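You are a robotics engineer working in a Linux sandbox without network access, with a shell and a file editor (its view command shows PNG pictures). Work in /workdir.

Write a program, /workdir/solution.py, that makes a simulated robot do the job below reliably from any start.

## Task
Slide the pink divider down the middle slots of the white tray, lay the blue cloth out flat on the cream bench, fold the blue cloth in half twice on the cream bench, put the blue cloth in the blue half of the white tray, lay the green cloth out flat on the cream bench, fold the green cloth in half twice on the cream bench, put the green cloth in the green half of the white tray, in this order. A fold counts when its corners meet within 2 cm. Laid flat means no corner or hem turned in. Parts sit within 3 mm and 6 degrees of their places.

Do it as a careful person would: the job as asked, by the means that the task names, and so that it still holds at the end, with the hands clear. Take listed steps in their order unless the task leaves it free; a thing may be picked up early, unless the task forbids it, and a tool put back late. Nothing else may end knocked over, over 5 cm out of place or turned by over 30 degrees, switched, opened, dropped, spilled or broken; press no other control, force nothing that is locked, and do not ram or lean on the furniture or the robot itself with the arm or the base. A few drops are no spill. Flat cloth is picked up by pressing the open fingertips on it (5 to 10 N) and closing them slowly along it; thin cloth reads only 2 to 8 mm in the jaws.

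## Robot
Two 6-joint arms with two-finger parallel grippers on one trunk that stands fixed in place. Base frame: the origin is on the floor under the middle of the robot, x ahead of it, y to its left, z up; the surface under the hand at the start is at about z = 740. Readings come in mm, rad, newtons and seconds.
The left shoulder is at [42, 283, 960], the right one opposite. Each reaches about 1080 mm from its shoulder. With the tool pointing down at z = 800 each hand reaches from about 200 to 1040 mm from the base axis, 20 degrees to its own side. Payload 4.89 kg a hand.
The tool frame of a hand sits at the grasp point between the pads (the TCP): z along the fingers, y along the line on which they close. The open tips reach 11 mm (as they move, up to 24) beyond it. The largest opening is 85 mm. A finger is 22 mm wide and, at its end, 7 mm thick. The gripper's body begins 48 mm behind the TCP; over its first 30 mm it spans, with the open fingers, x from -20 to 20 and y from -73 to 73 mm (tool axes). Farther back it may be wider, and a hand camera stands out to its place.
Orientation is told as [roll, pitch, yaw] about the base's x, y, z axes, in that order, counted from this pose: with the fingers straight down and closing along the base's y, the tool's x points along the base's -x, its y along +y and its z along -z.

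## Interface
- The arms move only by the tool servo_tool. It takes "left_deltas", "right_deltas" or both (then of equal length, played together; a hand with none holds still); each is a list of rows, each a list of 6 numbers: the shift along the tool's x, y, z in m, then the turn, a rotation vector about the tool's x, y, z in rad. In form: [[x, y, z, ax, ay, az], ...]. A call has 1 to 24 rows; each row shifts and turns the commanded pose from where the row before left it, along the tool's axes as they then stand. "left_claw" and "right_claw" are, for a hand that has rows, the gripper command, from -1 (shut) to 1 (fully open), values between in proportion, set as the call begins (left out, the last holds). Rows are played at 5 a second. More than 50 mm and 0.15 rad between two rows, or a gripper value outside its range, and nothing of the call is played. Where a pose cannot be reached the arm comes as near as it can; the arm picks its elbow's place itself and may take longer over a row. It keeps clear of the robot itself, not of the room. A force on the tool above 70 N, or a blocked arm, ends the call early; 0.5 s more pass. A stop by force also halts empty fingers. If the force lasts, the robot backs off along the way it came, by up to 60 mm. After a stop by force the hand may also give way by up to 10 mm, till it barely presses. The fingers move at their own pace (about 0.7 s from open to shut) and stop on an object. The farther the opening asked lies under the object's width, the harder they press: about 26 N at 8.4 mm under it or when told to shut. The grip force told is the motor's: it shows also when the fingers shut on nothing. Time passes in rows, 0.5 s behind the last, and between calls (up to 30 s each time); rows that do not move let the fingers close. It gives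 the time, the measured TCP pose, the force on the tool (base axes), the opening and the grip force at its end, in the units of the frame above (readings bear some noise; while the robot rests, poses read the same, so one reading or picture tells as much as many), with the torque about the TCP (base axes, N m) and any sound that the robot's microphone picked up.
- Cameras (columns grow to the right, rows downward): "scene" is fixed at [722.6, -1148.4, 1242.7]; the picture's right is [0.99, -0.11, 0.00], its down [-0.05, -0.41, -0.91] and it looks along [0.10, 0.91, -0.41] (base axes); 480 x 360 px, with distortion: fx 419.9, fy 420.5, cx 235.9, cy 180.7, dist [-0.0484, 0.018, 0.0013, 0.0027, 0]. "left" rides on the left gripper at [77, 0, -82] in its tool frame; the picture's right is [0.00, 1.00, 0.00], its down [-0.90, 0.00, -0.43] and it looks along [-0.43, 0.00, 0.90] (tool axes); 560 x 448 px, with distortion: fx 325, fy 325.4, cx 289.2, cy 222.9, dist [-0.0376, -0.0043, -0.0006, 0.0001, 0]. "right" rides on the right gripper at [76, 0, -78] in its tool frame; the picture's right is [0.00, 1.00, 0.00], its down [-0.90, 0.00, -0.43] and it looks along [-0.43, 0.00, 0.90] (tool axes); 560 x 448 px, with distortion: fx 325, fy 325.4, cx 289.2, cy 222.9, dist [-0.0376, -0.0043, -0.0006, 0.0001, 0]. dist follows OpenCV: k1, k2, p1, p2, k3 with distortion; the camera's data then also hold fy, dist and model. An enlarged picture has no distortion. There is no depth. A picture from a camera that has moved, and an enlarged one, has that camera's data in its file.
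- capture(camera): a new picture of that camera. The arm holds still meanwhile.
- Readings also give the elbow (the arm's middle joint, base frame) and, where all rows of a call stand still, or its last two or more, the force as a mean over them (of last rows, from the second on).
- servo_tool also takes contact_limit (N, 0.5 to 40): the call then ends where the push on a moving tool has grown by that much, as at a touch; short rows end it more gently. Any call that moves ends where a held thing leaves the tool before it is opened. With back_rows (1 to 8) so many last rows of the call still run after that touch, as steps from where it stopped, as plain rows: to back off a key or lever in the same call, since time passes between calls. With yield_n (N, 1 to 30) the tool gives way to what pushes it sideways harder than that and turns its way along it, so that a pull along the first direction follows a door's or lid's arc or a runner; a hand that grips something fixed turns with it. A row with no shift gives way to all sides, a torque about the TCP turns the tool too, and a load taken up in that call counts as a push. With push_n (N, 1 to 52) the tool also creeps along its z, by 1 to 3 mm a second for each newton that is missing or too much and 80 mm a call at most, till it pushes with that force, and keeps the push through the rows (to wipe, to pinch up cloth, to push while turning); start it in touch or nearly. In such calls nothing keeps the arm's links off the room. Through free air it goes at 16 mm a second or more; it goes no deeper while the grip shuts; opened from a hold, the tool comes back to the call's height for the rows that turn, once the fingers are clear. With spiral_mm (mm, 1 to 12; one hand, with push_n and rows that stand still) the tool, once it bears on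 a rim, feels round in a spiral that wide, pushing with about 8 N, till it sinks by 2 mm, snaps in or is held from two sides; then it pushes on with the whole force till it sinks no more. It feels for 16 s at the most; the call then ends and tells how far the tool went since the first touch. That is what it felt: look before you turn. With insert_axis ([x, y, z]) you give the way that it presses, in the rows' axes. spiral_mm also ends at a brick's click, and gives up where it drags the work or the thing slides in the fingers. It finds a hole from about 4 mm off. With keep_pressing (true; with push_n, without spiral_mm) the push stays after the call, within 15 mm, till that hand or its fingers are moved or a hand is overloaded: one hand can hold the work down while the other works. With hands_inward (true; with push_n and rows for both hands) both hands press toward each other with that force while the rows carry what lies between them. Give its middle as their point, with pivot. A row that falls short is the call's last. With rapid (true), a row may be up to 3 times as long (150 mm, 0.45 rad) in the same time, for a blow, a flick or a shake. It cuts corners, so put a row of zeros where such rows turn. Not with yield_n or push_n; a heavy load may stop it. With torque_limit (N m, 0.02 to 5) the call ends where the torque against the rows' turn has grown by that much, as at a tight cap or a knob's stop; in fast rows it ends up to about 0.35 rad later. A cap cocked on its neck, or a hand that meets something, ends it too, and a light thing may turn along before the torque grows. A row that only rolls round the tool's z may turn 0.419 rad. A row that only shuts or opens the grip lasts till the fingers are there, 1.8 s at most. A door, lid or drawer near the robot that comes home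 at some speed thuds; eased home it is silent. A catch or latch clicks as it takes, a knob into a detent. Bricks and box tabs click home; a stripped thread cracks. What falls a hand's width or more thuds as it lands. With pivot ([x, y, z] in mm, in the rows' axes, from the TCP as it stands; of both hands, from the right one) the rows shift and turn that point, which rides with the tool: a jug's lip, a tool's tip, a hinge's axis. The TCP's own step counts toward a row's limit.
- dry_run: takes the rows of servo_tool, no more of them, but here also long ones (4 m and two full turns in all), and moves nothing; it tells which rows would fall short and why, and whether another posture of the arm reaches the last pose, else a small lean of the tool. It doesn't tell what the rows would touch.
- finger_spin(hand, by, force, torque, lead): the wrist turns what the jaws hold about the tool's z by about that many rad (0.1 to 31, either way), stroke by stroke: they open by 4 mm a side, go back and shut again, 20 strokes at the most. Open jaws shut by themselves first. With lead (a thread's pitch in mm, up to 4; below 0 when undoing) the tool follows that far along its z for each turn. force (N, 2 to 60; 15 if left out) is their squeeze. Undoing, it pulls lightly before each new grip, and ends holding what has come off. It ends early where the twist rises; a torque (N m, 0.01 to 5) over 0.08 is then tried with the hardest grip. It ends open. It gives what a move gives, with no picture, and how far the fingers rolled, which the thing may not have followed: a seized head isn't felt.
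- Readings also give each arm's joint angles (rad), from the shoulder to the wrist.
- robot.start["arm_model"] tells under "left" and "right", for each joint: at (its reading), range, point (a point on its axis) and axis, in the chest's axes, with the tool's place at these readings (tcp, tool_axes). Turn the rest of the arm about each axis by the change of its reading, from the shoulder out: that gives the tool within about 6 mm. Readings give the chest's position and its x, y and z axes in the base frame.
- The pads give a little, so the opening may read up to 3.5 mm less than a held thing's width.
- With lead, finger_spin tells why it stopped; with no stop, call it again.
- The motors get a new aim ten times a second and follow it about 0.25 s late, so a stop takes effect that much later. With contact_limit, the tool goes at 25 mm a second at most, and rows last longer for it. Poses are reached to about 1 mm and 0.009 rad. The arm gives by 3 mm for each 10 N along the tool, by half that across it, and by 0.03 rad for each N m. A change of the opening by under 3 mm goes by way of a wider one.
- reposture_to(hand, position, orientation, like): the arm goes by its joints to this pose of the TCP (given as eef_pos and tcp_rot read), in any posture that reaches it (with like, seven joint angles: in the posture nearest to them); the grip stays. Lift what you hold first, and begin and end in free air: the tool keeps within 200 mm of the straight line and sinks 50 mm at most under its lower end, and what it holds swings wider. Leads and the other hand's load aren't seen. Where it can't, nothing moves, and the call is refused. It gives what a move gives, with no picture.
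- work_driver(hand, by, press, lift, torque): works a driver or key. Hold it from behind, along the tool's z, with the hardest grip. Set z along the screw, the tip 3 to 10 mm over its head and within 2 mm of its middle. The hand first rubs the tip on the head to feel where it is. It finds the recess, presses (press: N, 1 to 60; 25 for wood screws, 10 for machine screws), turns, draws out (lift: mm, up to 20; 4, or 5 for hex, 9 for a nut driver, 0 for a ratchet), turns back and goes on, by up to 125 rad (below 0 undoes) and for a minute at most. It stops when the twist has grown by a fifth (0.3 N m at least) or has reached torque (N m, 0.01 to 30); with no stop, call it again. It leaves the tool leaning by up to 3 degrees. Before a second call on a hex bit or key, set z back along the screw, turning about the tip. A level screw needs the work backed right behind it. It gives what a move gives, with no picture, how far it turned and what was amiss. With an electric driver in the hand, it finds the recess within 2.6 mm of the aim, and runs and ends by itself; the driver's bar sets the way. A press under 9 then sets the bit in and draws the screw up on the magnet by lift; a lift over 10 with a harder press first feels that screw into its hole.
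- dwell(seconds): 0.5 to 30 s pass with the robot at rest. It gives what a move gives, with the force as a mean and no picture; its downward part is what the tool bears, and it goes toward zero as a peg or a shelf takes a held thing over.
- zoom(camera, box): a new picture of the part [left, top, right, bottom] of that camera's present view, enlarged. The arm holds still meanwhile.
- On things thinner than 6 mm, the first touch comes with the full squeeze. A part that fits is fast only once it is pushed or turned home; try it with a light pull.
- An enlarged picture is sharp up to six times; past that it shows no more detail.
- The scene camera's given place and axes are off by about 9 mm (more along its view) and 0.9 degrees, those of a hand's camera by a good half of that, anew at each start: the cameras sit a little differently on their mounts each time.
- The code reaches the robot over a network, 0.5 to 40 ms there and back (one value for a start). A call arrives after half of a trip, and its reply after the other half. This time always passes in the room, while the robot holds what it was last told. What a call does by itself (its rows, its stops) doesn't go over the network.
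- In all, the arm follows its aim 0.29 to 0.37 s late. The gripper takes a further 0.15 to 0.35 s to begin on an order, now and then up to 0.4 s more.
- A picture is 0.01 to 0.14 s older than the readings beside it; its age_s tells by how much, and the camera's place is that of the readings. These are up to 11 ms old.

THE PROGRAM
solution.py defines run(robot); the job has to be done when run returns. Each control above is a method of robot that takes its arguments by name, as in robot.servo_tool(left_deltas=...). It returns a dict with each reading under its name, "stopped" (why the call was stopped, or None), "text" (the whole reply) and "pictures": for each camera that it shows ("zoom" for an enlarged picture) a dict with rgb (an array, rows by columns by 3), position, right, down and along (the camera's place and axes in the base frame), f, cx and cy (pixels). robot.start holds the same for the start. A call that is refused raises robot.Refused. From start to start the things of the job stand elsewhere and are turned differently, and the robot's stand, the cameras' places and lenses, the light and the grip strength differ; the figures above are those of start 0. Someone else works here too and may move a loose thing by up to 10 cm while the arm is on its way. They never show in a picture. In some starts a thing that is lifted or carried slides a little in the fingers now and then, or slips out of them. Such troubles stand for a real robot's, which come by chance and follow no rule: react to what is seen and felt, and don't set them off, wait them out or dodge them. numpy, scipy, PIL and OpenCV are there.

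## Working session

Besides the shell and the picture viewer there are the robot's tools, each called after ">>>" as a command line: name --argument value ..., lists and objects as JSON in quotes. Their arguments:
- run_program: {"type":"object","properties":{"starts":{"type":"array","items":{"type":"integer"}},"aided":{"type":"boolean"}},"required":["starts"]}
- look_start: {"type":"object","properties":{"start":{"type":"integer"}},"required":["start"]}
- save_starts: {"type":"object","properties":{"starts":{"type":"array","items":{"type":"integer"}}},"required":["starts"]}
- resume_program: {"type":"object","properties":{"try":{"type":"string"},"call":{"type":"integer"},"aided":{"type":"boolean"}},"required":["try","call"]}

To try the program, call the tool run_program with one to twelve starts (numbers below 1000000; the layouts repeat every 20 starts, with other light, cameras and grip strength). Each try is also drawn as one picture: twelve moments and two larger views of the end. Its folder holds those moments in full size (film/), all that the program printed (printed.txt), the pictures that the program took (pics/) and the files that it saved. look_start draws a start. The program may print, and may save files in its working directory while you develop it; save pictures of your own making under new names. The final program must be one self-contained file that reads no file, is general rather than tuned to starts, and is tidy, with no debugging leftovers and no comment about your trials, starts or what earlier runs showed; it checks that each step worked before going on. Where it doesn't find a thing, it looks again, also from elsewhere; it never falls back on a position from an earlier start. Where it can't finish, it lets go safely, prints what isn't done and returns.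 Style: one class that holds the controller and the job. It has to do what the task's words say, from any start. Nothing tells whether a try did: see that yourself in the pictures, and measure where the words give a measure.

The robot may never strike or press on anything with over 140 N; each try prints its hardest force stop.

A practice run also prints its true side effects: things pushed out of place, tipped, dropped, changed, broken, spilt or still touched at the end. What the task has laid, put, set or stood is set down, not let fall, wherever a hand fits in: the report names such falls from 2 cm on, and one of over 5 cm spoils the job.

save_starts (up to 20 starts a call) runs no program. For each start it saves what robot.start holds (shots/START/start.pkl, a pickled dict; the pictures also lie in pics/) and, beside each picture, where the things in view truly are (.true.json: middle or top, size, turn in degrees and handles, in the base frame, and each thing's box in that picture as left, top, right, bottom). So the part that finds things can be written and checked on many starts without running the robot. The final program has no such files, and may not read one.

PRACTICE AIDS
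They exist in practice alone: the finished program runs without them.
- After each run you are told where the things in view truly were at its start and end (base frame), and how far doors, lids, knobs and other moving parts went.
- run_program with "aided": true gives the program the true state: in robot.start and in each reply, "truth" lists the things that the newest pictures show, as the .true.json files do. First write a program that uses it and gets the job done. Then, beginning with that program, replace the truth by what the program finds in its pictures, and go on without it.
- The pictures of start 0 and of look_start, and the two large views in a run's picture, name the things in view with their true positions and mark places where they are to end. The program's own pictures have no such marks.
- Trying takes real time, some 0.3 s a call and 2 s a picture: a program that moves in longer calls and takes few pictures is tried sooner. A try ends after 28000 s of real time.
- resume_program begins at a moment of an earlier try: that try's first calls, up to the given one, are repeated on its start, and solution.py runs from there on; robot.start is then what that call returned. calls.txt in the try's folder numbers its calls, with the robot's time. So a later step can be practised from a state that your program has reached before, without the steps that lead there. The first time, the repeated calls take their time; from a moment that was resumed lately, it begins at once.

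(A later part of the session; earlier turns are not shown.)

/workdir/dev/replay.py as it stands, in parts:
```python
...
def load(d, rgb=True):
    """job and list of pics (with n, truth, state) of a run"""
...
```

```bash
cd /workdir; cat dev/cloth.py dev/flat.py dev/fold.py
```

```text
    def pressing(self, grips, gap, height=0.0):
        return {hand: (self.at(point, touching(axes, gap) + height), axes) for hand, (point, axes) in grips.items()}

    def press(self, grips, gap, force):
        self.move(self.pressing(grips, gap, 14), jaws=dict.fromkeys(grips, gap), speed=100)
        self.move(self.pressing(grips, gap), contact_limit=force)
        self.set_jaws(dict.fromkeys(grips, gap), rest=2, push_n=force)

    def pinch(self, grips, gap):
        """Press the open fingertips on the cloth and close them along it. Tells whether all have caught some."""
        self.press(grips, gap, PINCH_FORCE)
        self.set_jaws(dict.fromkeys(grips, 4.5), rest=3, push_n=PINCH_FORCE)
        self.set_jaws(dict.fromkeys(grips, 0), rest=3)
        self.held.update(dict.fromkeys(grips, "cloth"))
        self.note(f"pinched {gap}", grips)
        return min(map(self.opening, grips)) > CLOTH_IN_JAWS

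    def carry(self, stages, **options):
        if not self.play(stages, **options) or min(map(self.opening, stages[0])) < CLOTH_IN_JAWS:
            self.note("lost", stages[0])
            raise RuntimeError("the cloth slipped from the fingers")

    def let_go(self, hands, width=30):
        self.set_jaws(dict.fromkeys(hands, width), rest=2)
        self.held = {hand: thing for hand, thing in self.held.items() if hand not in hands}
        self.move({hand: (self.at(self.tip(hand), max(self.tip(hand)[2] - self.bench, 75)), None) for hand in hands})

    def put_down(self, colour):
        """Lower onto the bench whatever the hands may still hold of the cloth, and let go."""
        for hand in sorted(self.held, key=self.opening):
            if len(self.held) == 1 and self.tip(hand)[2] > self.bench + 45:
                with suppress(RuntimeError):
                    self.trail(colour, hand)
                self.travel({hand: (self.at(self.tip(hand) if self.tip(hand)[2] < self.bench + 45 else self.work_spot(colour), 20), self.axes(hand))})
            self.let_go([hand])

    def corner_grip(self, corner, inset=None):
        return corner.point - (inset or CORNER_INSET) * corner.beak, attitude(heading(-corner.beak))

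    def pinch_corner(self, colour, hand, corner):
        """Look at the corner from close by, and pinch up a ridge along its diagonal."""
        for more in (0, 4, 8):
            gap = CORNER_GAP + 2 * more
            self.travel(self.pressing({hand: self.corner_grip(corner)}, gap, 80), jaws={hand: gap}, rest=2)
            pic = self.look(hand)
            ring = self.outline(pic, colour)
            near = [c for c in self.corners(pic, ring) if np.linalg.norm(c.point - corner.point) < 35 and c.beak @ corner.beak > 0.7]
            if not near:
                break
            self.log(" corner", hand, near[0].point[:2], round(near[0].doubt, 1), np.array(near[0].dbg), "moved", near[0].point[:2] - corner.point[:2], "TRUE", self.true_corner(colour, near[0].point))
            corner = near[0] if self.playable([{hand: self.pose(hand)}, {hand: self.corner_grip(near[0])}]) else corner
            if self.pinch({hand: self.corner_grip(corner, CORNER_INSET + more)}, gap):
                return
            self.rise([hand], 20)
            self.let_go([hand])
        raise RuntimeError("the corner could not be picked up")

    def hoisted(self, hand, point, height, axes):
        """The pose this high above the point, or as much nearer to the arm's own side as it has to be."""
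        points = np.linspace(self.at(point, height), self.at([580, 300 * SIDE[hand]], height), 40)
        return next((p for p in points if self.arm(hand, (p, axes))[0] > 20), points[-1]), axes

    def trail(self, colour, hand):
        """Let the cloth hang from one hand, then draw it out along the bench: its far end is one of its corners."""
        onward = way(90 * SIDE[hand])
        middle = self.work_spot(colour, 125, 270)
        axes = attitude(heading(-onward))
        self.travel({OTHER[hand]: self.parked(OTHER[hand])})
        self.carry([{hand: self.hoisted(hand, self.things[colour].mean(0), 395, self.axes(hand))}], ease=True)
        self.carry([{hand: pose} for pose in self.routes({hand: self.hoisted(hand, middle - 230 * onward, 395, axes)})[hand]], ease=True, rest=2)
        self.carry([{hand: self.hoisted(hand, middle + run * onward, height, axes)} for run, height in ((-160, 310), (130, 45), (220, 15))], speed=180)

    def take_first_corner(self, colour, pic, ring):
        choices = [(np.sqrt(c.doubt) + self.dice.uniform(0, 0.7) - SIDE[hand] * (c.point[1] + 150) / 400, hand, c)
                   for c in self.corners(pic, ring) for hand in HANDS if self.reaches(hand, self.corner_grip(c), 25)]
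        if not choices:
            raise RuntimeError("no corner is within reach")
        _, hand, corner = min(choices, key=lambda choice: choice[0])
        self.pinch_corner(colour, hand, corner)
        self.trail(colour, hand)

    def pin(self, ring, outward, inset=12):
        """The grip and gap with which the fingertips press on the cloth as far as can be from its outward side."""
        chart = np.zeros(MAP_SHAPE, np.uint8)
        paint(chart, ring, 1)
        depth = cv2.distanceTransform(chart * self.top, cv2.DIST_L2, 5)
        cells = np.argwhere(depth > inset)
        across = np.cross(UP, outward)[:2]
        choices = []
        for gap in (0, 30, 60):
            on_cloth = np.all([map_coordinates(depth, (cells + side * (gap / 2 + 3) * across).T, order=0) > inset for side in (1, -1)], 0)
            merit = 0.6 * gap - cells @ outward[:2] - 0.006 * ((cells - cells.mean(0)) @ across) ** 2 - 1e3 * ~on_cloth
            choices.append((merit.max(), gap, merit.argmax()))
        _, gap, best = max(choices)
        return self.at(cells[best] + MAP_ORIGIN), gap

    def sliding(self, point, yaw, pivot, path):
        """The hand and its poses that press at this point and take the cloth's pivot through these places and turns."""
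        marks = [np.r_[pivot, 0]] + [np.r_[place, turn] for place, turn in path]
        steps = np.vstack([np.linspace(a, b, 1 + int(abs(b[3] - a[3]) // 10), endpoint=False) for a, b in zip(marks, marks[1:])] + marks[-1:])
        choices = []
        for hand, flip in product(HANDS, (0, 180)):
            poses = [(step[:3] + spin(UP, step[3]) @ (point - pivot), attitude(yaw + flip + step[3])) for step in steps]
            margins, rolls = np.array([self.arm(hand, pose)[:2] for pose in poses]).T
            choices.append((min(margins.min() - 10, 165 - np.abs(np.unwrap(rolls, period=360)).max()), hand, poses))
        spare, hand, poses = max(choices, key=lambda choice: choice[0])
        if spare < 0:
            raise RuntimeError("the cloth cannot be slid there")
        return hand, poses

    def slide(self, gap, hand, poses):
        self.travel({OTHER[hand]: self.parked(OTHER[hand]), **self.pressing({hand: poses[0]}, gap, 60)}, jaws={hand: gap})
        self.press({hand: poses[0]}, gap, SLIDE_FORCE)
        self.note(f"pressed {gap} {self.tip(hand)[2] - self.bench - touching(poses[0][1], gap):.1f}", [hand])
        sunk = self.tip(hand)[2] - self.bench
        self.move({hand: [(self.at(point, sunk), axes) for point, axes in poses[1:]]}, speed=SLIDE_SPEED, push_n=SLIDE_FORCE)
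        self.note("slid", [hand])
        self.rise([hand], 70)

    def drape(self, colour, ring, outward):
        """Pin one side of the cloth, slide the rest over the bench's edge so that its folds drop open, and draw it back."""
        point, gap = self.pin(ring, outward)
        middle, spot = (ring.min(0) + ring.max(0)) / 2, self.work_spot(colour, 190, 190)
        turn = wrap(heading(-self.inward) - heading(outward))
        pinned = spot + spin(UP, turn) @ (point - middle)
        depth = (pinned - self.edge) @ self.inward
        room, bar = self.room(colour), pinned + np.outer(np.linspace(-HEM, HEM, 15) / 2, np.cross(UP, self.inward))
        back = next((d for d in range(240, 310, 5) if min(read(room, p + (d - depth) * self.inward) for p in bar) < 35), 310)
        self.log("drape", round(heading(outward)), "spot", spot[:2], "back", back)
        self.slide(gap, *self.sliding(point, heading(outward), middle, [(spot, 0), (spot, turn), (spot + (30 - depth) * self.inward, turn), (spot + (back - depth) * self.inward, turn)]))
        self.things[colour] = ring - ring.mean(0) + pinned + (back - depth - 0.45 * HEM) * self.inward

    def shift(self, colour, corners, place, turn):
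        """Slide the smooth cloth to this place, and turn it."""
        middle = corners.mean(0)
        longest = max(corners - np.roll(corners, 1, 0), key=np.linalg.norm)
        self.slide(80, *self.sliding(middle, heading(longest) + 90, middle, [(place, turn)]))
        self.things[colour] = place + (corners - middle) @ spin(UP, turn).T

    def flat_corners(self, ring):
        """The corners of the cloth if it lies open and flat."""
        corners, misfit = self.quad(ring)
        sides = np.linalg.norm(corners - np.roll(corners, 1, 0), axis=1)
        diagonals = np.linalg.norm(corners[:2] - corners[2:], axis=1)
        self.log("quad", sides, diagonals, round(misfit, 1), round(np.sqrt(area(ring))))
        return corners if misfit < 11 and np.ptp(sides) < 15 and np.ptp(diagonals) < 15 and area(ring) > 0.965 * HEM ** 2 else None

    def flatten(self, colour):
        for attempt in range(10):
            pic, ring = self.find_cloth(colour)
            self.show(colour, "look")
            flat = self.flat_corners(ring)
            if flat is not None:
                return flat
            if attempt == 0:
                outward = self.corners(pic, ring)[0].ahead
            else:
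                outward = way(wrap(cv2.minAreaRect(ring[:, :2].astype(np.float32))[2], 90, heading(self.inward) - 90))
            self.drape(colour, ring, outward)
        raise RuntimeError(f"the {colour} cloth would not lie flat")

    def fold(self, colour, corners, spacing, gap, splay, bias):
        """Pinch up the middle line with both hands, let the halves hang together, and lay them down toward the robot."""
        def stage(run, height, tilt):
            return {hand: (self.at(point + run * onward, height), leaned(axes, onward, tilt)) for hand, (point, axes) in grips.items()}

        right, *_, left = sorted((corners + np.roll(corners, 1, 0)) / 2, key=lambda point: point @ np.cross(UP, self.inward))
        line = unit(left - right)
        onward = np.cross(UP, line)
        middle = (left + right) / 2 - bias * onward
        grips = {hand: (middle + SIDE[hand] * spacing / 2 * line, leaned(attitude(heading(-SIDE[hand] * line)), SIDE[hand] * line, splay)) for hand in HANDS}
        self.travel(self.pressing(grips, gap, 60), jaws=dict.fromkeys(HANDS, gap))
        if not self.pinch(grips, gap):
            raise RuntimeError("the cloth could not be pinched up")
        self.carry([stage(0, 148, 0), stage(-70, 148, 0)], speed=120, rest=2)
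        self.note("hung"); self.show(colour); self.scene(self.at(middle - 70 * onward, 80), 260)
        self.carry([stage(-55, 126, 5), stage(-10, 68, 20), stage(45, 25, 40), stage(70, 9, 40)], speed=100)
        self.note("laid"); self.show(colour)
        self.set_jaws(dict.fromkeys(HANDS, 12), rest=1)
        self.held = {}
        self.play([stage(95, 16, 40), stage(105, 70, 40)], speed=100)
```

```bash
cd /workdir; cat dev/harness.py dev/f4.py dev/f5.py; cat dev/brief.py dev/plans.py dev/ed.py
```

```text
import time, os, re, pickle
np.set_printoptions(precision=1, suppress=True, linewidth=220)
class Spy:
    def __init__(s, robot):
        s.r = robot; s.start = robot.start; s.Refused = robot.Refused; s.n = 0; s.t0 = time.time(); s.truth = {}; s.eat(robot.start)
        s.f = open("log.txt", "w"); s.rec = open("rec.pkl", "wb")
    def eat(s, r):
        for t in r.get("truth") or []: s.truth[t["name"]] = t
        if "time_s" in r: s.t = r["time_s"]
    def __getattr__(s, name):
        def call(**kw):
            r = getattr(s.r, name)(**kw); s.n += 1; s.eat(r)
            pickle.dump((s.n, name, kw, {k: v for k, v in r.items() if k != "pictures"}, {c: dict(p, rgb=None) for c, p in r.get("pictures", {}).items()}), s.rec); s.rec.flush()
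            return r
        return call
class Dev(Job):
    def __init__(s, robot):
        super().__init__(Spy(robot))
        m = re.search(r"start(\d+)", os.getcwd()); s.no = int(m.group(1)) if m else 0
        s.sc = robot.start.get("pictures", {}).get("scene")
    def log(s, *a):
        print(f"[{s.robot.n} {s.robot.t:.0f}s w{time.time()-s.robot.t0:.0f}]", *a, file=s.robot.f, flush=True)
    def note(s, tag="", hands=HANDS):
        r = s.state
        s.log(tag, *[f"{h[0]}:{s.tip(h)} F{np.array(r.get(h+'_mean force', r[h+'_ft_force']))} w{r[h+'_gripper_width']} g{r[h+'_grip_force']}" for h in hands], (r["stopped"] or "")[:90])
    def own(s, colour):
        t = s.robot.truth.get(colour + " cloth")
        return None if t is None else np.array(t["own_corners"])
    def show(s, colour, tag=""):
        t = s.robot.truth.get(colour + " cloth")
        if t:
            c = s.own(colour); s.log("  TRUE", tag, c.astype(int).tolist(), t["lies_open"], t["top_z"], np.linalg.norm(c - np.roll(c, -1, 0), axis=1))
    def true_corner(s, colour, p):
        c = s.own(colour)
        if c is None: return ""
        d = np.linalg.norm(c[:, :2] - p[:2], axis=1); return f"c{d.argmin()}:{d.min():.0f}"
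    def meet(s, colour, n):
        c = s.own(colour)
        if c is None: return
        D = np.linalg.norm(c[:, None] - c, axis=2)
        s.log(f"*meet{n}", np.round(min([D[0, 1], D[2, 3]], [D[0, 3], D[1, 2]], key=sum) if n == 1 else D.max()).astype(int))
    def sides(s, tag, colour=None):
        c = s.own(colour or s.col)
        if c is not None: s.log("*" + tag, np.round(np.linalg.norm(c[:2] - c[2:], axis=1)).astype(int))
    col = "blue"
    def resume(s, d):
        s.mount, s.tray, s.bench = pickle.load(open(f"/workdir/runs/{d}/cal.pkl", "rb")); s.top = (cv2.imread(f"/workdir/runs/{d}/top.png", 0) > 0).astype(np.uint8)
        s.edge, s.inward = s.at([454, 0]), way(0); s.top[:204] = 0
        s.k = int(re.search(r"/(\d+)_start", os.getcwd()).group(1))
    def quick(s):
        f = f"/workdir/cals/{s.no}.pkl"
        s.calibrate(); pickle.dump((s.mount, s.tray, s.bench), open("cal.pkl", "wb"))
        t = s.robot.truth["pink divider"]; s.things["stand"] = rectangle(np.array(t["centre"]), t["yaw"], np.array([89, 25]))
        s.survey(); cv2.imwrite("top.png", s.top * 255)
    def scene(s, p, size=400):
        if s.sc is None: s.sc = s.robot.capture(camera="scene")["pictures"]["scene"]
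        c = s.sc
        d = np.array(p) - c["position"]; z = d @ c["along"]
        u, v = c["cx"] + c["f"] * (d @ c["right"]) / z, c["cy"] + c["f"] * (d @ c["down"]) / z
        r = c["f"] * size / 2 / z
        try: s.robot.zoom(camera="scene", box=[int(x) for x in (max(0, u - r * 1.25), max(0, v - r), min(480, u + r * 1.25), min(360, v + r))])
        except s.robot.Refused as e: s.log("zoom refused", e)
def run(robot):
    import traceback
    s = Dev(robot)
    try: main(s)
    except Exception as e: s.log("CRASH", " < ".join(f"{f.name}:{f.lineno}" for f in traceback.extract_tb(e.__traceback__)[::-1]), repr(e))
def see(s, col, n):
    pic, ring = s.find_cloth(col); s.show(col, "look"); s.flat_corners(ring); s.meet(col, n); return s.quad(ring)[0]
def main(s):
    s.quick(); k = s.no; col = s.col = "blue"; h = "right"
    c = s.flatten(col)
    s.fold(col, c, 190, 44, 0, 3.5); c = see(s, col, 1)
    longest = max(c - np.roll(c, 1, 0), key=np.linalg.norm)
    s.shift(col, c, s.work_spot(col), wrap(heading(s.inward) - heading(longest), 180)); c = see(s, col, 1)
    s.fold(col, c, *[(96, 60, 5), (112, 60, 0), (96, 44, 5)][k % 3], 3.5); c = see(s, col, 2); s.scene(c.mean(0), 220)
    half = s.at(s.tray[:2] + (96 if k % 2 else -96) * way(s.tray[3])[:2]); v = k // 3; d = -s.inward
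    if v >= 2:
        d = way(-90); s.shift(col, c, half - 210 * d - [20, 0, 0], wrap(-heading(c[1] - c[0]), 90, 90)); c = see(s, col, 2)
    mids = (c + np.roll(c, 1, 0)) / 2; m = mids[(mids @ d).argmax()]; e = unit(m - c.mean(0))
    R = attitude(heading(e) + 90 * (-1 if v < 2 else 1)); gap = 60 if v != 3 else 44
    g = {h: (m - (15 if v != 3 else 12) * e, R)}
    s.travel({"left": s.parked("left"), **s.pressing(g, gap, 60)}, jaws={h: gap}); s.pinch(g, gap); s.scene(m, 220)
    P = lambda p, u, z, t: {h: (s.at(p + u * d, z), leaned(R, d, t))}
    if v < 2:
        t = 65 * v
        s.carry([P(m, -10, 50, t / 2), P(m, -90, 150, t), P(m, -110, 200, t)], speed=100); s.scene(s.tip(h) - 70 * UP, 240); s.meet(col, 2)
        s.carry([P(half, -70 + 15 * v, 200, t), P(half, -70 + 15 * v, 140, t)], speed=120, ease=True, rest=2); s.scene(s.tip(h) - 70 * UP, 240)
        s.carry([P(half, -55 + 15 * v, 116, max(t, 5)), P(half, -10, 62, max(20, t - 15)), P(half, 35, 27, 40), P(half, 50, 14, 40)], speed=100); s.note("laid", [h])
        s.set_jaws({h: 12}, rest=1); s.held = {}
        s.play([P(half, 62, 30, 40), P(half, 90, 80, 40)], speed=100)
    else:
        s.carry([P(m, 0, 65, 10), P(half, -105, 65, 10)], speed=60); s.scene(s.tip(h) - 30 * UP, 240); s.meet(col, 2)
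        s.carry([P(half, -70, 55, 40), P(half, -35, 32, 45), P(half, 5, 15, 45)], speed=60); s.scene(s.tip(h), 240); s.note("laid", [h])
        s.set_jaws({h: 12}, rest=1); s.held = {}
        s.play([P(half, 30, 22, 45), P(half, 40, 80, 45)], speed=100); s.meet(col, 2)
        s.bench += TRAY_FLOOR
        s.slide(60, h, [(half + u * d, attitude(90)) for u in (5, 60)])
        s.bench -= TRAY_FLOOR
    s.watch(h, half, 300); s.show(col, "look"); s.meet(col, 2); s.scene(half, 240)
def main(s):
    s.resume("025_start8"); col = "blue"
    pic, ring = s.find_cloth(col); s.show(col, "look"); c = s.own(col)
    tips = ring[s.extremes(ring)]; m = tips.mean(0); h = "right"
    turn = 175
    yaw = min(range(-180, 180, 5), key=lambda y: max(abs(r) for r in np.unwrap([s.arm(h, (m, attitude(y + k * turn / 4)))[1] for k in range(5)], period=360)))
    g = {h: (m, attitude(yaw))}
    s.travel(s.pressing(g, 80, 40), jaws={h: 80}); s.press(g, 80, 6); s.note("pressed", [h])
    z = s.tip(h)[2]
    s.move({h: [([600, -30, z], None)] + [(None, attitude(yaw + k * turn / 4)) for k in range(1, 5)]}, speed=60, push_n=6); s.note("turned", [h]); s.show(col); s.scene(s.tip(h), 400)
    s.move({h: ([480, -30, z], None)}, speed=60, push_n=6, rest=5); s.note("over", [h]); s.show(col); s.scene(s.tip(h), 300)
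    s.move({h: ([640, -30, z], None)}, speed=60, push_n=6); s.note("back", [h]); s.show(col); s.scene(s.tip(h), 400)
    s.rise([h], 60)
    s.find_cloth(col); s.show(col, "look")
import sys, glob, re
for d in sorted(glob.glob(f"/workdir/runs/{sys.argv[1]}_*"), key=lambda d: int(d.split("start")[1])):
    out = []
    for l in open(d + "/log.txt"):
        m = re.match(r"\[(\d+) (\d+)s w(\d+)\] (.*)", l.rstrip())
        if not m: continue
        n, t, w, l = m.groups()
        if l.startswith("  TRUE"): out.append(f"#{n}:{l.split()[1]}={re.search(r']] ([0-9.]+) ([0-9]+)', l).group(1)}")
        elif l.startswith(" corner"): out.append(l.split()[1][0] + l.split("TRUE")[1].strip())
        elif l.startswith("pinched"): out.append("w" + "/".join(re.findall(r" w([0-9.]+)", l)))
        elif l.startswith("taut"): out.append("[" + " ".join(l.split()[1:4]).replace("True", "hem").replace("False", "diag").replace(".0", "") + "]")
        elif l.startswith("quad"): out.append("q" + l.split()[-2])
        elif l.startswith("drape"): out.append("d" + l.split()[1])
        elif l.startswith("pressed ") and l.split()[1].isdigit(): out.append("g" + l.split()[1] + "z" + l.split()[2])
        elif l.startswith("pulled"): out.append("pull" + l.split()[1])
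        elif l.startswith(("TROUBLE", "CRASH")): out.append("!" + (l[:150] if l[0] == "C" and "would not" not in l else l.split("(", 1)[1][:40]))
        elif l.startswith("*"): out.append(l)
    print(d.split("_")[-1], f"{t}s w{w}:", " ".join(out))
import sys, glob, re; sys.path.insert(0, '/workdir/dev')
from replay import *
from sheet import sheet
def crop(j, p, col, size=400, own=True):
    v = j.plan_view(p)[:, :, ::-1].copy(); t = p["truth"].get(col + " cloth")
    m = S.colour_mask(v[:, :, ::-1], col)
    if t:
        c = np.array(t["own_corners"])[:, :2]; mid = (np.array(t["corners"])[:, :2].min(0) + np.array(t["corners"])[:, :2].max(0)) / 2
        for i, q in enumerate(c): 
            u = tuple(np.round(q - S.MAP_ORIGIN)[::-1].astype(int).tolist()); cv2.circle(v, u, 2, (0, 0, 255), -1); cv2.putText(v, str(i), u, 0, 0.7 * size / 400, (0, 0, 255), 2 if size > 300 else 1)
    else:
        try: r = j.outline(p, col); mid = (r.min(0) + r.max(0))[:2] / 2
        except RuntimeError: mid = j.tray[:2] + (96 if col == "green" else -96) * S.way(j.tray[3])[:2]
    return cv2.getRectSubPix(v, (size, size), tuple((mid - S.MAP_ORIGIN)[::-1].tolist()))
if __name__ == "__main__":
    ims = []
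    for d in sorted(glob.glob(f"/workdir/runs/{sys.argv[1]}"), key=lambda d: int(d.split("start")[1])):
        j, pics = load(d); P = {p["n"]: p for p in pics}; col = "blue"
        for l in open(d + "/log.txt"):
            if "*green" in l: col = "green"
            m = re.match(r"\[(\d+) .*TRUE (%s)" % sys.argv[2], l)
            if m and int(m.group(1)) in P:
                im = crop(j, P[int(m.group(1))], col, int(sys.argv[5]) if len(sys.argv) > 5 else 400); im = cv2.resize(im, (400, 400), interpolation=cv2.INTER_CUBIC); cv2.putText(im, f"s{d.split('start')[1]} #{m.group(1)} {m.group(2)}", (3, 24), 0, 0.9, (0, 255, 255), 2); ims.append(im)
    w = int(sys.argv[4]); sheet(ims, "/workdir/view/s.png", int(sys.argv[3]), w, w)
import re
def edit(name, *pairs):
    p = f"/workdir/dev/{name}.py"; s = open(p).read()
    for a, b in zip(pairs[::2], pairs[1::2]):
        assert s.count(a) == 1, (s.count(a), a); s = s.replace(a, b)
    open(p, "w").write(s)
def method(name, meth, text):
    p = f"/workdir/dev/{name}.py"; s = open(p).read()
    m = re.search(r"^    def %s\(.*?(?=^    def |\Z)" % meth, s, re.S | re.M); assert m, meth
    open(p, "w").write(s[:m.start()] + (text.strip("\n") + "\n\n" if text else "") + s[m.end():])
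```

```bash
cd /workdir; cat dev/div.py; cat dev/f2.py; cat dev/fake.py dev/t9.py dev/replay.py dev/sheet.py dev/last.sh; ls runs | tail -30; ls runs/031_start5; nproc
```

```text
    def pink_extremes(self, pic):
        """Directions in the picture, and how far the pink region reaches in each where nothing cuts it off."""
        mask = colour_mask(cv2.resize(pic["rgb"], None, fx=2, fy=2, interpolation=cv2.INTER_CUBIC), "pink").astype(np.uint8)
        contours = cv2.findContours(cv2.morphologyEx(mask, cv2.MORPH_OPEN, np.ones((3, 3))), cv2.RETR_EXTERNAL, cv2.CHAIN_APPROX_NONE)[0]
        areas = [cv2.contourArea(c) for c in contours]
        if max(areas, default=0) < 500:
            return np.zeros((0, 2)), np.zeros(0)
        points = np.vstack([c[:, 0] for c, size in zip(contours, areas) if size > 0.1 * max(areas)]) / 2 - 0.25
        directions = np.array([way(a)[:2] for a in range(0, 360, 5)])
        outermost = points[(points @ directions.T).argmax(0)]
        free = self.uncovered(pic, outermost)
        return directions[free], (outermost * directions).sum(1)[free]

    def fit_divider(self, pics, centre, axes, slack):
        """Fit the divider's pose to its silhouettes; slack is the leeway along (mm) and about (degrees) its own axes."""
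        extremes = [self.pink_extremes(pic) for pic in pics]

        def pose(values):
            change = values[:6] * slack
            return centre + axes @ change[:3], axes @ Rotation.from_rotvec(np.radians(change[3:])).as_matrix()

        def errors(values):
            middle, turn = pose(values)
            corners = middle + BOX * DIVIDER_HALF @ turn.T
            misses = [(self.project(pic, corners) @ directions.T).max(0) - reach - values[6] for pic, (directions, reach) in zip(pics, extremes)]
            return np.concatenate(misses + [2 * values])

        values = least_squares(errors, np.zeros(7), loss="soft_l1").x
        values = least_squares(errors, values, loss="cauchy", f_scale=0.8).x
        left = np.abs(errors(values)[:-7])
        return *pose(values), np.median(left) if len(left) > 20 else np.inf

    def find_divider(self, near=None):
        for pic in self.search(near):
            rings = self.blobs(colour_mask(self.plan_view(pic, 25, 2), "pink"), 2)
            if not rings:
                continue
            middle, size, turn = cv2.minAreaRect(rings[0])
            turn += 90 * (size[1] > size[0])
            hand = "left" if middle[1] > 100 else "right"
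            across = wrap(turn + 90, 180, -20 * SIDE[hand])
            pics = [self.watch(hand, middle, 290, across, 35), self.watch(hand, middle, 270, across)]
            standing = self.fit_divider(pics, self.at(middle, 28.5), spin(UP, turn), [30, 30, 3, 1, 1, 15])
            lying = self.fit_divider(pics, self.at(middle, 4), spin(UP, turn) @ spin([1, 0, 0], 90), [30, 30, 10, 15, 5, 15])
            centre, axes, misfit = lying if lying[2] < 0.7 * standing[2] else standing
            self.log("divider", centre, heading(axes[:, 0]), axes[2] * 57.3, standing[2], lying[2])
            if misfit < 1.5:
                return centre, axes
        raise RuntimeError("the divider was not found")

    def slot(self):
        return self.tray[:3] + DIVIDER_HALF[2] * UP, spin(UP, self.tray[3] + 90)

    def divider_grip(self, centre, axes):
        """The most upright grip on the top edge that reaches both the standing divider and the slots."""
        seat, seat_axes = self.slot()
        choices = []
        for hand, flip, turn, pitch, lean in product(HANDS, (0, 180), (0, 180), (0, 15, -15, 28, -28, 40, -40), (0, 3, -3, 6, -6)):
            tilt = spin(axes[:, 0], lean) @ axes
            grip = centre - 17 * axes[:, 2] + 20 * tilt[:, 2], tilt @ attitude(flip, pitch)
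            goal = seat + 50 * UP, seat_axes @ spin(UP, turn) @ attitude(flip, pitch)
            if all(self.reaches(hand, pose) for pose in (grip, (grip[0] + 45 * UP, grip[1]), goal)):
                rolls = sum(abs(self.arm(hand, pose)[1] + 40 * SIDE[hand]) for pose in (grip, goal))
                choices.append((abs(pitch) + 10 * abs(lean) + rolls / 20, hand, grip, tilt, turn))
        if not choices:
            raise RuntimeError("the divider is out of reach")
        return min(choices, key=lambda choice: choice[0])[1:]

    def take_divider(self, centre, axes):
        """Grip and lift the divider. Gives the hand, the divider's pose in it, and its turn in the slots."""
        hand, (point, tool), leaning, turn = self.divider_grip(centre, axes)
        self.travel({hand: (point + 45 * UP, tool)}, jaws={hand: 50}, rest=2)
        moved = self.fit_divider([self.look(hand)], centre, axes, [4, 4, 0.1, 0.1, 0.1, 2])
        self.log("moved", moved[0] - centre, moved[2])
        if np.linalg.norm(moved[0] - centre) > 5 or moved[2] > 4:
            return None
        if not self.move({hand: (point, tool)}, contact_limit=8):
            self.move({hand: (point + 45 * UP, tool)})
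            return None
        self.set_jaws({hand: 0}, rest=1)
        tip, tool = self.pose(hand)
        length, thickness = unit(tool.T @ leaning[:, 0] * [1, 0, 1]), np.round(tool.T @ leaning[:, 1])
        self.held[hand] = "divider"
        self.move({hand: (tip + 45 * UP, None)}, speed=80)
        return hand, (tool.T @ (centre - tip) * [1, 0, 1], np.c_[length, thickness, np.cross(length, thickness)]), turn

    def placing(self, hold, centre, axes):
        """The hand's pose that brings the held divider to this pose."""
        tool = axes @ hold[1].T
        return centre - tool @ hold[0], tool

    def check_hold(self, hand, hold, turn):
        """Show the divider to the other camera. Gives its pose in the hand, or None if it is gone."""
        spot = self.at([600, 170 * SIDE[hand]], 130)
        facing = heading(spot - ARM_BASE * [1, -SIDE[hand], 1])
        shown = self.placing(hold, spot, spin(UP, wrap(facing + 90, 180, self.tray[3] + 90 + turn)))
        self.travel({hand: shown}, ease=True)
        if self.opening(hand) < 3:
            return None
        pic = self.watch(OTHER[hand], spot, 290, facing, 58, 130)
        tip, tool = self.pose(hand)
        centre, axes, misfit = self.fit_divider([pic], tip + tool @ hold[0], tool @ hold[1], [10, 0.3, 10, 0.1, 10, 0.3])
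        seen = tool.T @ (centre - tip), tool.T @ axes
        self.log("in hand", seen[0] - hold[0], Rotation.from_matrix(hold[1].T @ seen[1]).as_rotvec() * 57.3, misfit, centre, self.robot.truth.get("pink divider"))
        slipped = np.linalg.norm(seen[0] - hold[0]) > 2.2 or Rotation.from_matrix(hold[1].T @ seen[1]).magnitude() > 0.016
        return seen if slipped and misfit < 1.5 else hold

    def slide_in(self, hand, hold, turn, aside):
        """One lower corner into its slot and against the wall, then the other, then down. Tells whether it is home."""
        def pose(height, along=0.0, tilt=0.0):
            seat, axes = self.slot()
            axes = axes @ spin(UP, turn)
            corner = DIVIDER_HALF * [1, 0, -1]
            tilted = axes @ spin([0, 1, 0], tilt)
            return self.placing(hold, seat + axes @ (corner + [along, aside, height]) - tilted @ corner, tilted)

        self.travel({hand: pose(TRAY_WALL + 30, -2, 5)}, ease=True, rest=2)
        if not self.fit_tray([self.look(hand)], self.tray):
            self.find_tray(hand)
            return False
        self.log("tray", self.tray * 10)
        self.move({hand: pose(TRAY_WALL + 5, -2, 5)}, rest=1)
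        steps = [[pose(TRAY_WALL - 9, -2, 5)], [pose(TRAY_WALL - 9, 2, 5), pose(TRAY_WALL - 9, 2)], [pose(20, 1), pose(-4, 1)]]
        for path in steps:
            ok = self.move({hand: path}, contact_limit=8)
            self.note("step", [hand]); self.log(self.tip(hand) - path[-1][0], Rotation.from_matrix(self.axes(hand) @ path[-1][1].T).as_rotvec() * 57.3)
            if not ok:
                break
        if self.tip(hand)[2] - pose(0)[0][2] < 5:
            return True
        self.move({hand: (self.tip(hand) + 45 * UP, None)}, speed=80)
        return False

    def insert_divider(self):
        near = None
        for _ in range(6):
            centre, axes = self.find_divider(near)
            seat, seat_axes = self.slot()
            if np.linalg.norm(centre - seat) < 4 and abs(axes[:, 1] @ seat_axes[:, 1]) > 0.997:
                return
            near = centre
            taken = self.take_divider(centre, axes)
            if taken is None:
                continue
            hand, hold, turn = taken
            for aside in (0, 0, 1.5, -1.5, 3, -3):
                hold = self.check_hold(hand, hold, turn)
                if hold is None or self.slide_in(hand, hold, turn, aside):
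                    break
            self.set_jaws({hand: 40}, rest=1)
            del self.held[hand]
            self.move({hand: (self.tip(hand) + 50 * UP, None)})
            self.find_tray(hand)
            near = self.tray
        raise RuntimeError("the divider would not go into its slots")

def main(s):
    s.calibrate(); pickle.dump((s.mount, s.tray, s.bench), open("cal.pkl", "wb"))
    with np.printoptions(precision=2): s.log(s.tray)
    s.insert_divider()
import numpy as np, pickle
from scipy.spatial.transform import Rotation
FD = np.diag([-1., 1, -1])
class Fake:
    class Refused(Exception): pass
    thick = 7.7
    def __init__(s, n=0):
        s.start = pickle.load(open(f"/workdir/shots/{n}/start.pkl", "rb")); s.st = dict(s.start, text="", stopped=None); s.t = 0
    def servo_tool(s, **k):
        st = dict(s.st)
        for h in ("left", "right"):
            if h + "_deltas" not in k: continue
            p = np.array(st[h + "_eef_pos"], float); R = Rotation.from_euler("xyz", st[h + "_tcp_rot"]).as_matrix() @ FD
            for r in k[h + "_deltas"]:
                assert np.linalg.norm(r[:3]) <= .05 and np.linalg.norm(r[3:]) <= .15, r
                p = p + R @ r[:3] * 1000; R = R @ Rotation.from_rotvec(r[3:]).as_matrix()
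            st[h + "_eef_pos"] = p; st[h + "_tcp_rot"] = Rotation.from_matrix(R @ FD).as_euler("xyz"); n = len(k[h + "_deltas"])
            if h + "_claw" in k: st[h + "_gripper_width"] = max(s.thick, (k[h + "_claw"] + 1) * 42.5)
        s.t += n * .2 + .5; st["time_s"] = s.t; s.st = st
        return st
    def capture(s, camera): return dict(s.st, pictures=s.start["pictures"])
import sys, time, os; sys.path.insert(0, '/workdir/dev')
from replay import *
from fake import Fake
import traceback
os.chdir("/tmp")
for k in range(12):
    j = S.Dev(Fake(6)); j.no = k; j.log = lambda *a: None; j.note = j.scene = j.show = j.meet = lambda *a: None
    def quick():
        j.mount, j.tray, j.bench = pickle.load(open("/workdir/runs/030_start6/cal.pkl", "rb")); j.top = (cv2.imread("/workdir/runs/030_start6/top.png", 0) > 0).astype(np.uint8); j.edge, j.inward = j.at([454, 0]), S.way(0)
    j.quick = quick
    rect = lambda x, y, a, b: np.c_[S.rectangle(np.array([x, y]), 2, np.array([a, b])), np.full(4, 740)]
    j.flatten = lambda c: rect(640, -60, 136, 136)
    it = iter([rect(625, -60, 68, 136), rect(615, -20, 136, 68), rect(600, -20, 68, 68), rect(754 if k % 2 else 562, -176, 68, 68)])
    S.see = lambda *a: next(it)
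    try: S.main(j); print(k, "ok", j.robot.t)
    except Exception as e: print(k, " < ".join(f"{f.name}:{f.lineno}" for f in traceback.extract_tb(e.__traceback__)[::-1]), repr(e))
import sys, glob, json, pickle, cv2, numpy as np
sys.path.insert(0, '/workdir/dev'); sys.path.insert(0, '/workdir')
from rec import rec
import solution as S
class R0:
    Refused = Exception
    def __init__(s, st): s.start = st
def load(d, rgb=True):
    """job and list of pics (with n, truth, state) of a run"""
    R = rec(d); j = S.Job(R0(R[0][3])); out = []; truth = {}
    caps = [r for r in R if r[1] == "capture" and r[2]["camera"] != "scene"]
    files = sorted((f for f in glob.glob(d + "/pics/*.png") if f.endswith(("left.png", "right.png"))), key=lambda f: int(f.split("/")[-1].split("_")[0]))
    pos = [json.load(open(f[:-4] + ".json"))["position"] for f in files]; k = 0
    for n, name, kw, r, pics in R:
        for t in r.get("truth") or []: truth[t["name"]] = t
        if "left_eef_pos" in r: j.state = r
        if name == "capture" and kw["camera"] != "scene":
            h = kw["camera"]; o = S.OTHER[h]
            m = [i for i in range(k, len(files)) if np.abs(np.array(pos[i]) - pics[h]["position"]).max() < 0.06]
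            if not m: continue
            k = m[0] + 1; f = files[m[0]]
            out.append(dict(pics[h], rgb=cv2.imread(f)[:, :, ::-1].copy() if rgb else None, hand=h, opening=j.opening(h), balls=j.arm(o, j.pose(o))[2], n=n, truth=dict(truth), state=j.state, file=f))
    try: j.mount, j.tray, j.bench = pickle.load(open(d + "/cal.pkl", "rb"))
    except Exception: pass
    return j, out
import sys, cv2, numpy as np, os
def sheet(files, out, cols=3, w=560, h=448):
    ims = []
    for f in files:
        im = cv2.imread(f) if isinstance(f, str) else f
        k = min(w / im.shape[1], h / im.shape[0]); im = cv2.resize(im, None, fx=k, fy=k, interpolation=cv2.INTER_AREA if k < 1 else cv2.INTER_CUBIC)
        c = np.zeros((h, w, 3), np.uint8); c[:im.shape[0], :im.shape[1]] = im[:h, :w]
        if isinstance(f, str): cv2.putText(c, os.path.basename(f)[:-4], (3, 14), 0, 0.5, (0, 0, 255), 1, cv2.LINE_AA)
        ims.append(c)
    while len(ims) % cols: ims.append(ims[0] * 0)
    cv2.imwrite(out, np.vstack([np.hstack(ims[i:i + cols]) for i in range(0, len(ims), cols)]))
if __name__ == "__main__":
    cols, w = int(sys.argv[1]), int(sys.argv[2])
    sheet(sys.argv[3:], "/workdir/view/s.png", cols, w, int(w * 0.8))
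#!/bin/bash
# usage: last.sh cols width [grep] -> logs of newest batch and a sheet
cd /workdir; n=$(ls runs | tail -1 | cut -d_ -f1); date
for d in runs/${n}_*; do echo "== $d"; grep -E "${3:-.}" $d/log.txt | cut -c1-${4:-230}; done
python3 dev/sheet.py ${1:-4} ${2:-400} $(ls runs/${n}_*/pics/*.png | grep -v /000_)
025_start8
025_start9
026_start8
027_start8
028_start8
029_start8
030_start0
030_start1
030_start10
030_start11
030_start2
030_start3
030_start4
030_start5
030_start6
030_start7
030_start8
030_start9
031_start0
031_start1
031_start10
031_start11
031_start2
031_start3
031_start4
031_start5
031_start6
031_start7
031_start8
031_start9
cal.pkl
calls.txt
film
film.png
log.txt
pics
printed.txt
rec.pkl
solution.py
top.png
2
```

```bash
cd /workdir; python3 dev/brief.py 031; python3 - <<'E'
import pickle
f=open('runs/031_start5/rec.pkl','rb')
last=None
while True:
    try: r=pickle.load(f)
    except EOFError: break
    if r[0] in (62,83,96):
        for t in r[3].get('truth') or []:
            if 'blue cloth' in t['name']: print(r[0], t)
E
```

```text
start0 216s w612: #24:look=0.31 q32.2 d-165 g60z0.7 #33:look=0.53 q30.4 d-128 g60z1.6 #42:look=0.74 q33.0 d-96 g60z0.6 #51:look=0.85 q26.8 d-94 g60z0.7 #60:look=0.98 q6.9 w1.8/1.7 #67:[[715,=0.12 #69:[[667,=0.5 #73:look=0.52 q13.7 *meet1 [25  9] g80z0.7 #81:look=0.52 q14.2 *meet1 [20 10] w5.8/7.1 #88:[[707,=0.09 #90:[[669,=0.28 #94:look=0.3 q29.6 *meet2 64 w4.3 *meet2 70 !CRASH move:234 < play:215 < main:986 < run:961 RuntimeError('a hand fell short of its aim')
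start1 222s w569: #24:look=0.31 q34.4 d-165 g60z2.1 #33:look=0.68 q33.8 d-54 g60z2.5 #42:look=0.71 q17.8 d-93 g60z2.1 #51:look=0.99 q18.4 d-89 g60z2.0 #60:look=0.99 q7.7 w3.2/2.1 #67:[[703,=0.1 #69:[[688,=0.51 #73:look=0.51 q6.0 *meet1 [ 4 34] g80z2.4 #81:look=0.52 q4.2 *meet1 [ 4 33] w13.6/7.5 #88:[[664,=0.11 #90:[[649,=0.28 !CRASH find_cloth:555 < see:964 < main:971 < run:961 RuntimeError('the blue cloth was not found')
start2 230s w659: #24:look=0.31 q31.6 d-164 g60z1.7 #33:look=0.68 q38.8 d-51 g60z2.1 #42:look=0.67 q25.2 d-90 g60z1.7 #51:look=0.96 q27.6 d-89 g60z1.8 #60:look=1.0 q7.1 w1.8/3.6 #67:[[706,=0.13 #69:[[685,=0.47 #73:look=0.52 q13.0 *meet1 [19 21] g80z1.9 #81:look=0.52 q12.4 *meet1 [19 22] w1.5/2.7 #88:[[719,=0.15 #90:[[656,=0.22 #94:look=0.24 q11.9 *meet2 38 w4.0 *meet2 44 #111:look=0.25 *meet2 41
start3 241s w679: #24:look=0.31 q46.9 d-160 g60z1.0 #33:look=0.66 q34.5 d-133 g60z1.9 #42:look=0.71 q16.0 d-85 g60z1.2 #51:look=0.69 q9.2 d-92 g60z1.1 #60:look=0.98 q5.2 d-87 g60z1.2 #69:look=1.0 q7.3 w2.0/3.0 #76:[[696,=0.1 #78:[[682,=0.48 #82:look=0.53 q14.2 *meet1 [15 25] g80z1.1 #90:look=0.52 q14.0 *meet1 [14 23] w7.2/6.1 #97:[[692,=0.09 #99:[[670,=0.24 #103:look=0.26 q15.1 *meet2 61 w8.0 *meet2 66 #121:look=0.24 *meet2 59
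start4 202s w576: #24:look=0.31 q34.8 d-165 g60z1.5 #33:look=0.52 q29.9 d-126 g60z2.5 #42:look=0.71 q33.1 d-103 g60z1.6 #51:look=1.0 q6.1 w1.6/2.1 #58:[[723,=0.13 #60:[[674,=0.49 #64:look=0.49 q18.1 *meet1 [37  7] g80z1.6 #72:look=0.51 q15.5 *meet1 [23  6] w1.9/12.5 #79:[[683,=0.1 #81:[[666,=0.26 #87:look=0.28 q19.5 *meet2 67 w6.3 *meet2 82 !CRASH move:234 < play:215 < main:986 < run:961 RuntimeError('a hand fell short of its aim')
start5 219s w640: #24:look=0.31 q35.0 d-164 g60z0.9 #33:look=0.7 q31.8 d-53 g60z1.0 #44:look=0.71 q23.5 d-94 g60z1.0 #53:look=0.98 q28.1 d-90 g60z0.9 #62:look=0.99 q6.4 w1.9/2.0 #69:[[699,=0.09 #71:[[683,=0.5 #75:look=0.52 q9.4 *meet1 [7 6] g80z1.0 #83:look=0.52 q6.5 *meet1 [7 6] w2.8/3.3 #90:[[704,=0.09 #92:[[669,=0.26 #96:look=0.26 q5.2 *meet2 24 w6.4 *meet2 75 #113:look=0.26 *meet2 40
start6 206s w550: #24:look=0.31 q31.5 d-165 g60z0.5 #33:look=0.47 q31.6 d-127 g60z1.4 #42:look=0.71 q33.0 d-93 g60z0.5 #51:look=0.88 q16.0 d-89 g60z0.6 #60:look=0.99 q6.0 w1.8/1.9 #67:[[702,=0.12 #69:[[685,=0.5 #73:look=0.5 q14.1 *meet1 [15 32] g80z0.3 #81:look=0.5 q13.7 *meet1 [16 33] w12.8/4.1 #88:[[696,=0.09 #90:[[694,=0.27 !CRASH find_cloth:555 < see:964 < main:971 < run:961 RuntimeError('the blue cloth was not found')
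start7 240s w654: #24:look=0.31 q30.9 d-165 g60z1.6 #33:look=0.71 q30.6 d-53 g60z1.7 #42:look=0.81 q18.5 d-95 g60z1.4 #51:look=1.0 q20.4 d-90 g60z1.4 #60:look=1.0 q8.4 w1.8/2.3 #67:[[709,=0.09 #69:[[678,=0.5 #73:look=0.51 q9.2 *meet1 [9 3] g80z1.4 #81:look=0.51 q6.7 *meet1 [8 3] w3.0/3.6 #88:[[679,=0.08 #90:[[688,=0.27 #94:look=0.28 q9.9 *meet2 43 g80z2.8 #103:look=0.29 q10.4 *meet2 44 w2.6 *meet2 53 *meet2 52 g60z3.6 #124:look=0.3 *meet2 63
start8 227s w610: #24:look=0.31 q30.0 d-165 g60z1.5 #33:look=0.7 q34.1 d-53 g60z1.6 #42:look=0.7 q27.5 d-93 g60z1.3 #51:look=0.99 q5.5 w2.0/1.9 #58:[[704,=0.12 #60:[[678,=0.49 #64:look=0.5 q16.5 *meet1 [53  6] g80z1.2 #72:look=0.51 q16.5 *meet1 [54  6] w3.3/2.0 #79:[[689,=0.09 #81:[[690,=0.28 #85:look=0.28 q18.5 *meet2 63 g80z2.7 #94:look=0.29 q19.6 *meet2 60 w7.1 *meet2 93 *meet2 86 g60z3.1 #115:look=0.3 *meet2 99
start9 216s w597: #24:look=0.31 q32.9 d-164 g60z1.7 #33:look=0.52 q33.6 d-128 g60z2.9 #42:look=0.73 q25.9 d-96 g60z2.1 #51:look=0.99 q8.2 w2.0/4.4 #58:[[737,=0.14 #60:[[625,=0.47 #64:look=0.52 q13.9 *meet1 [25 19] g80z1.9 #72:look=0.52 q15.2 *meet1 [25 20] w1.6/1.9 #79:[[704,=0.15 #81:[[662,=0.25 #85:look=0.26 q26.1 *meet2 72 g80z2.7 #94:look=0.26 q23.4 *meet2 81 w5.2 *meet2 95 *meet2 146 g60z2.7 #115:look=0.34 *meet2 142
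start10 237s w631: #24:look=0.31 q33.4 d-164 g60z1.6 #33:look=0.53 q30.7 d-128 g60z2.5 #42:look=0.7 q36.1 d-98 g60z1.6 #51:look=0.83 q25.0 d-93 g60z1.6 #60:look=1.0 q6.3 w4.9/5.1 #67:[[689,=0.1 #69:[[683,=0.51 #73:look=0.51 q6.7 *meet1 [6 7] g80z1.4 #81:look=0.52 q5.9 *meet1 [6 7] w4.2/2.0 #88:[[653,=0.11 #90:[[649,=0.28 #94:look=0.29 q18.5 *meet2 68 g80z3.0 #103:look=0.3 q24.8 *meet2 77 w2.1 *meet2 79 *meet2 74 g60z3.2 #124:look=0.28 *meet2 71
start11 251s w697: #24:look=0.31 q34.2 d-165 g60z0.8 #33:look=0.7 q31.4 d-55 g60z0.9 #44:look=0.7 q24.9 d-95 g60z0.7 #53:look=0.97 q31.3 d-89 g60z0.6 #62:look=0.96 q6.2 w2.0/1.5 #69:[[685,=0.08 #71:[[687,=0.51 #75:look=0.52 q5.4 *meet1 [2 5] g80z0.9 #83:look=0.52 q5.4 *meet1 [1 4] w7.1/2.9 #90:[[705,=0.07 #92:[[682,=0.25 #96:look=0.26 q7.1 *meet2 40 g80z1.8 #105:look=0.26 q6.6 *meet2 44 w5.8 *meet2 41 *meet2 31 g60z2.5 #126:look=0.26 *meet2 29
62 {'name': 'blue cloth', 'centre': [636.0, -51.0, 741.0], 'corners': [[494.0, 81.0, 742.0], [498.0, -185.0, 741.0], [774.0, -187.0, 741.0], [764.0, 84.0, 741.0]], 'top_z': 747.0, 'own_corners': [[494.0, 81.0, 742.0], [498.0, -185.0, 741.0], [774.0, -187.0, 741.0], [764.0, 84.0, 741.0]], 'lies_open': 0.99}
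83 {'name': 'blue cloth', 'centre': [620.0, -28.0, 742.0], 'corners': [[484.0, -97.0, 749.0], [752.0, -105.0, 741.0], [760.0, 33.0, 749.0], [483.0, 38.0, 741.0]], 'top_z': 755.0, 'own_corners': [[483.0, 38.0, 741.0], [755.0, 31.0, 747.0], [760.0, 33.0, 749.0], [490.0, 39.0, 742.0]], 'lies_open': 0.52}
96 {'name': 'blue cloth', 'centre': [600.0, -24.0, 747.0], 'corners': [[530.0, 36.0, 770.0], [537.0, -97.0, 754.0], [673.0, -88.0, 755.0], [663.0, 46.0, 749.0]], 'top_z': 770.0, 'own_corners': [[665.0, 42.0, 742.0], [667.0, 40.0, 748.0], [663.0, 46.0, 749.0], [645.0, 35.0, 741.0]], 'lies_open': 0.26}
```

```bash
cd /workdir; ls runs/031_start5/pics | grep png | tr '\n' ' '; ls runs/029_start8/pics | grep png | tr '\n' ' '; python3 dev/sheet.py 3 500 $(ls runs/031_start5/pics/*zoom*.png | head -6)
```

```text
000_left.png 000_right.png 000_scene.png 002_right.png 005_left.png 007_left.png 010_left.png 012_right.png 015_right.png 017_right.png 020_right.png 022_right.png 024_left.png 027_left.png 030_left.png 042_right.png 054_right.png 056_right.png 068_right.png 080_right.png 090_zoom.png 096_right.png 105_right.png 115_zoom.png 121_right.png 122_zoom.png 130_zoom.png 132_zoom.png 134_zoom.png 140_right.png 141_zoom.png 113_right.png 115_right.png 117_right.png 125_scene.png 126_zoom.png 128_zoom.png 130_zoom.png 134_right.png 136_right.png 
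```

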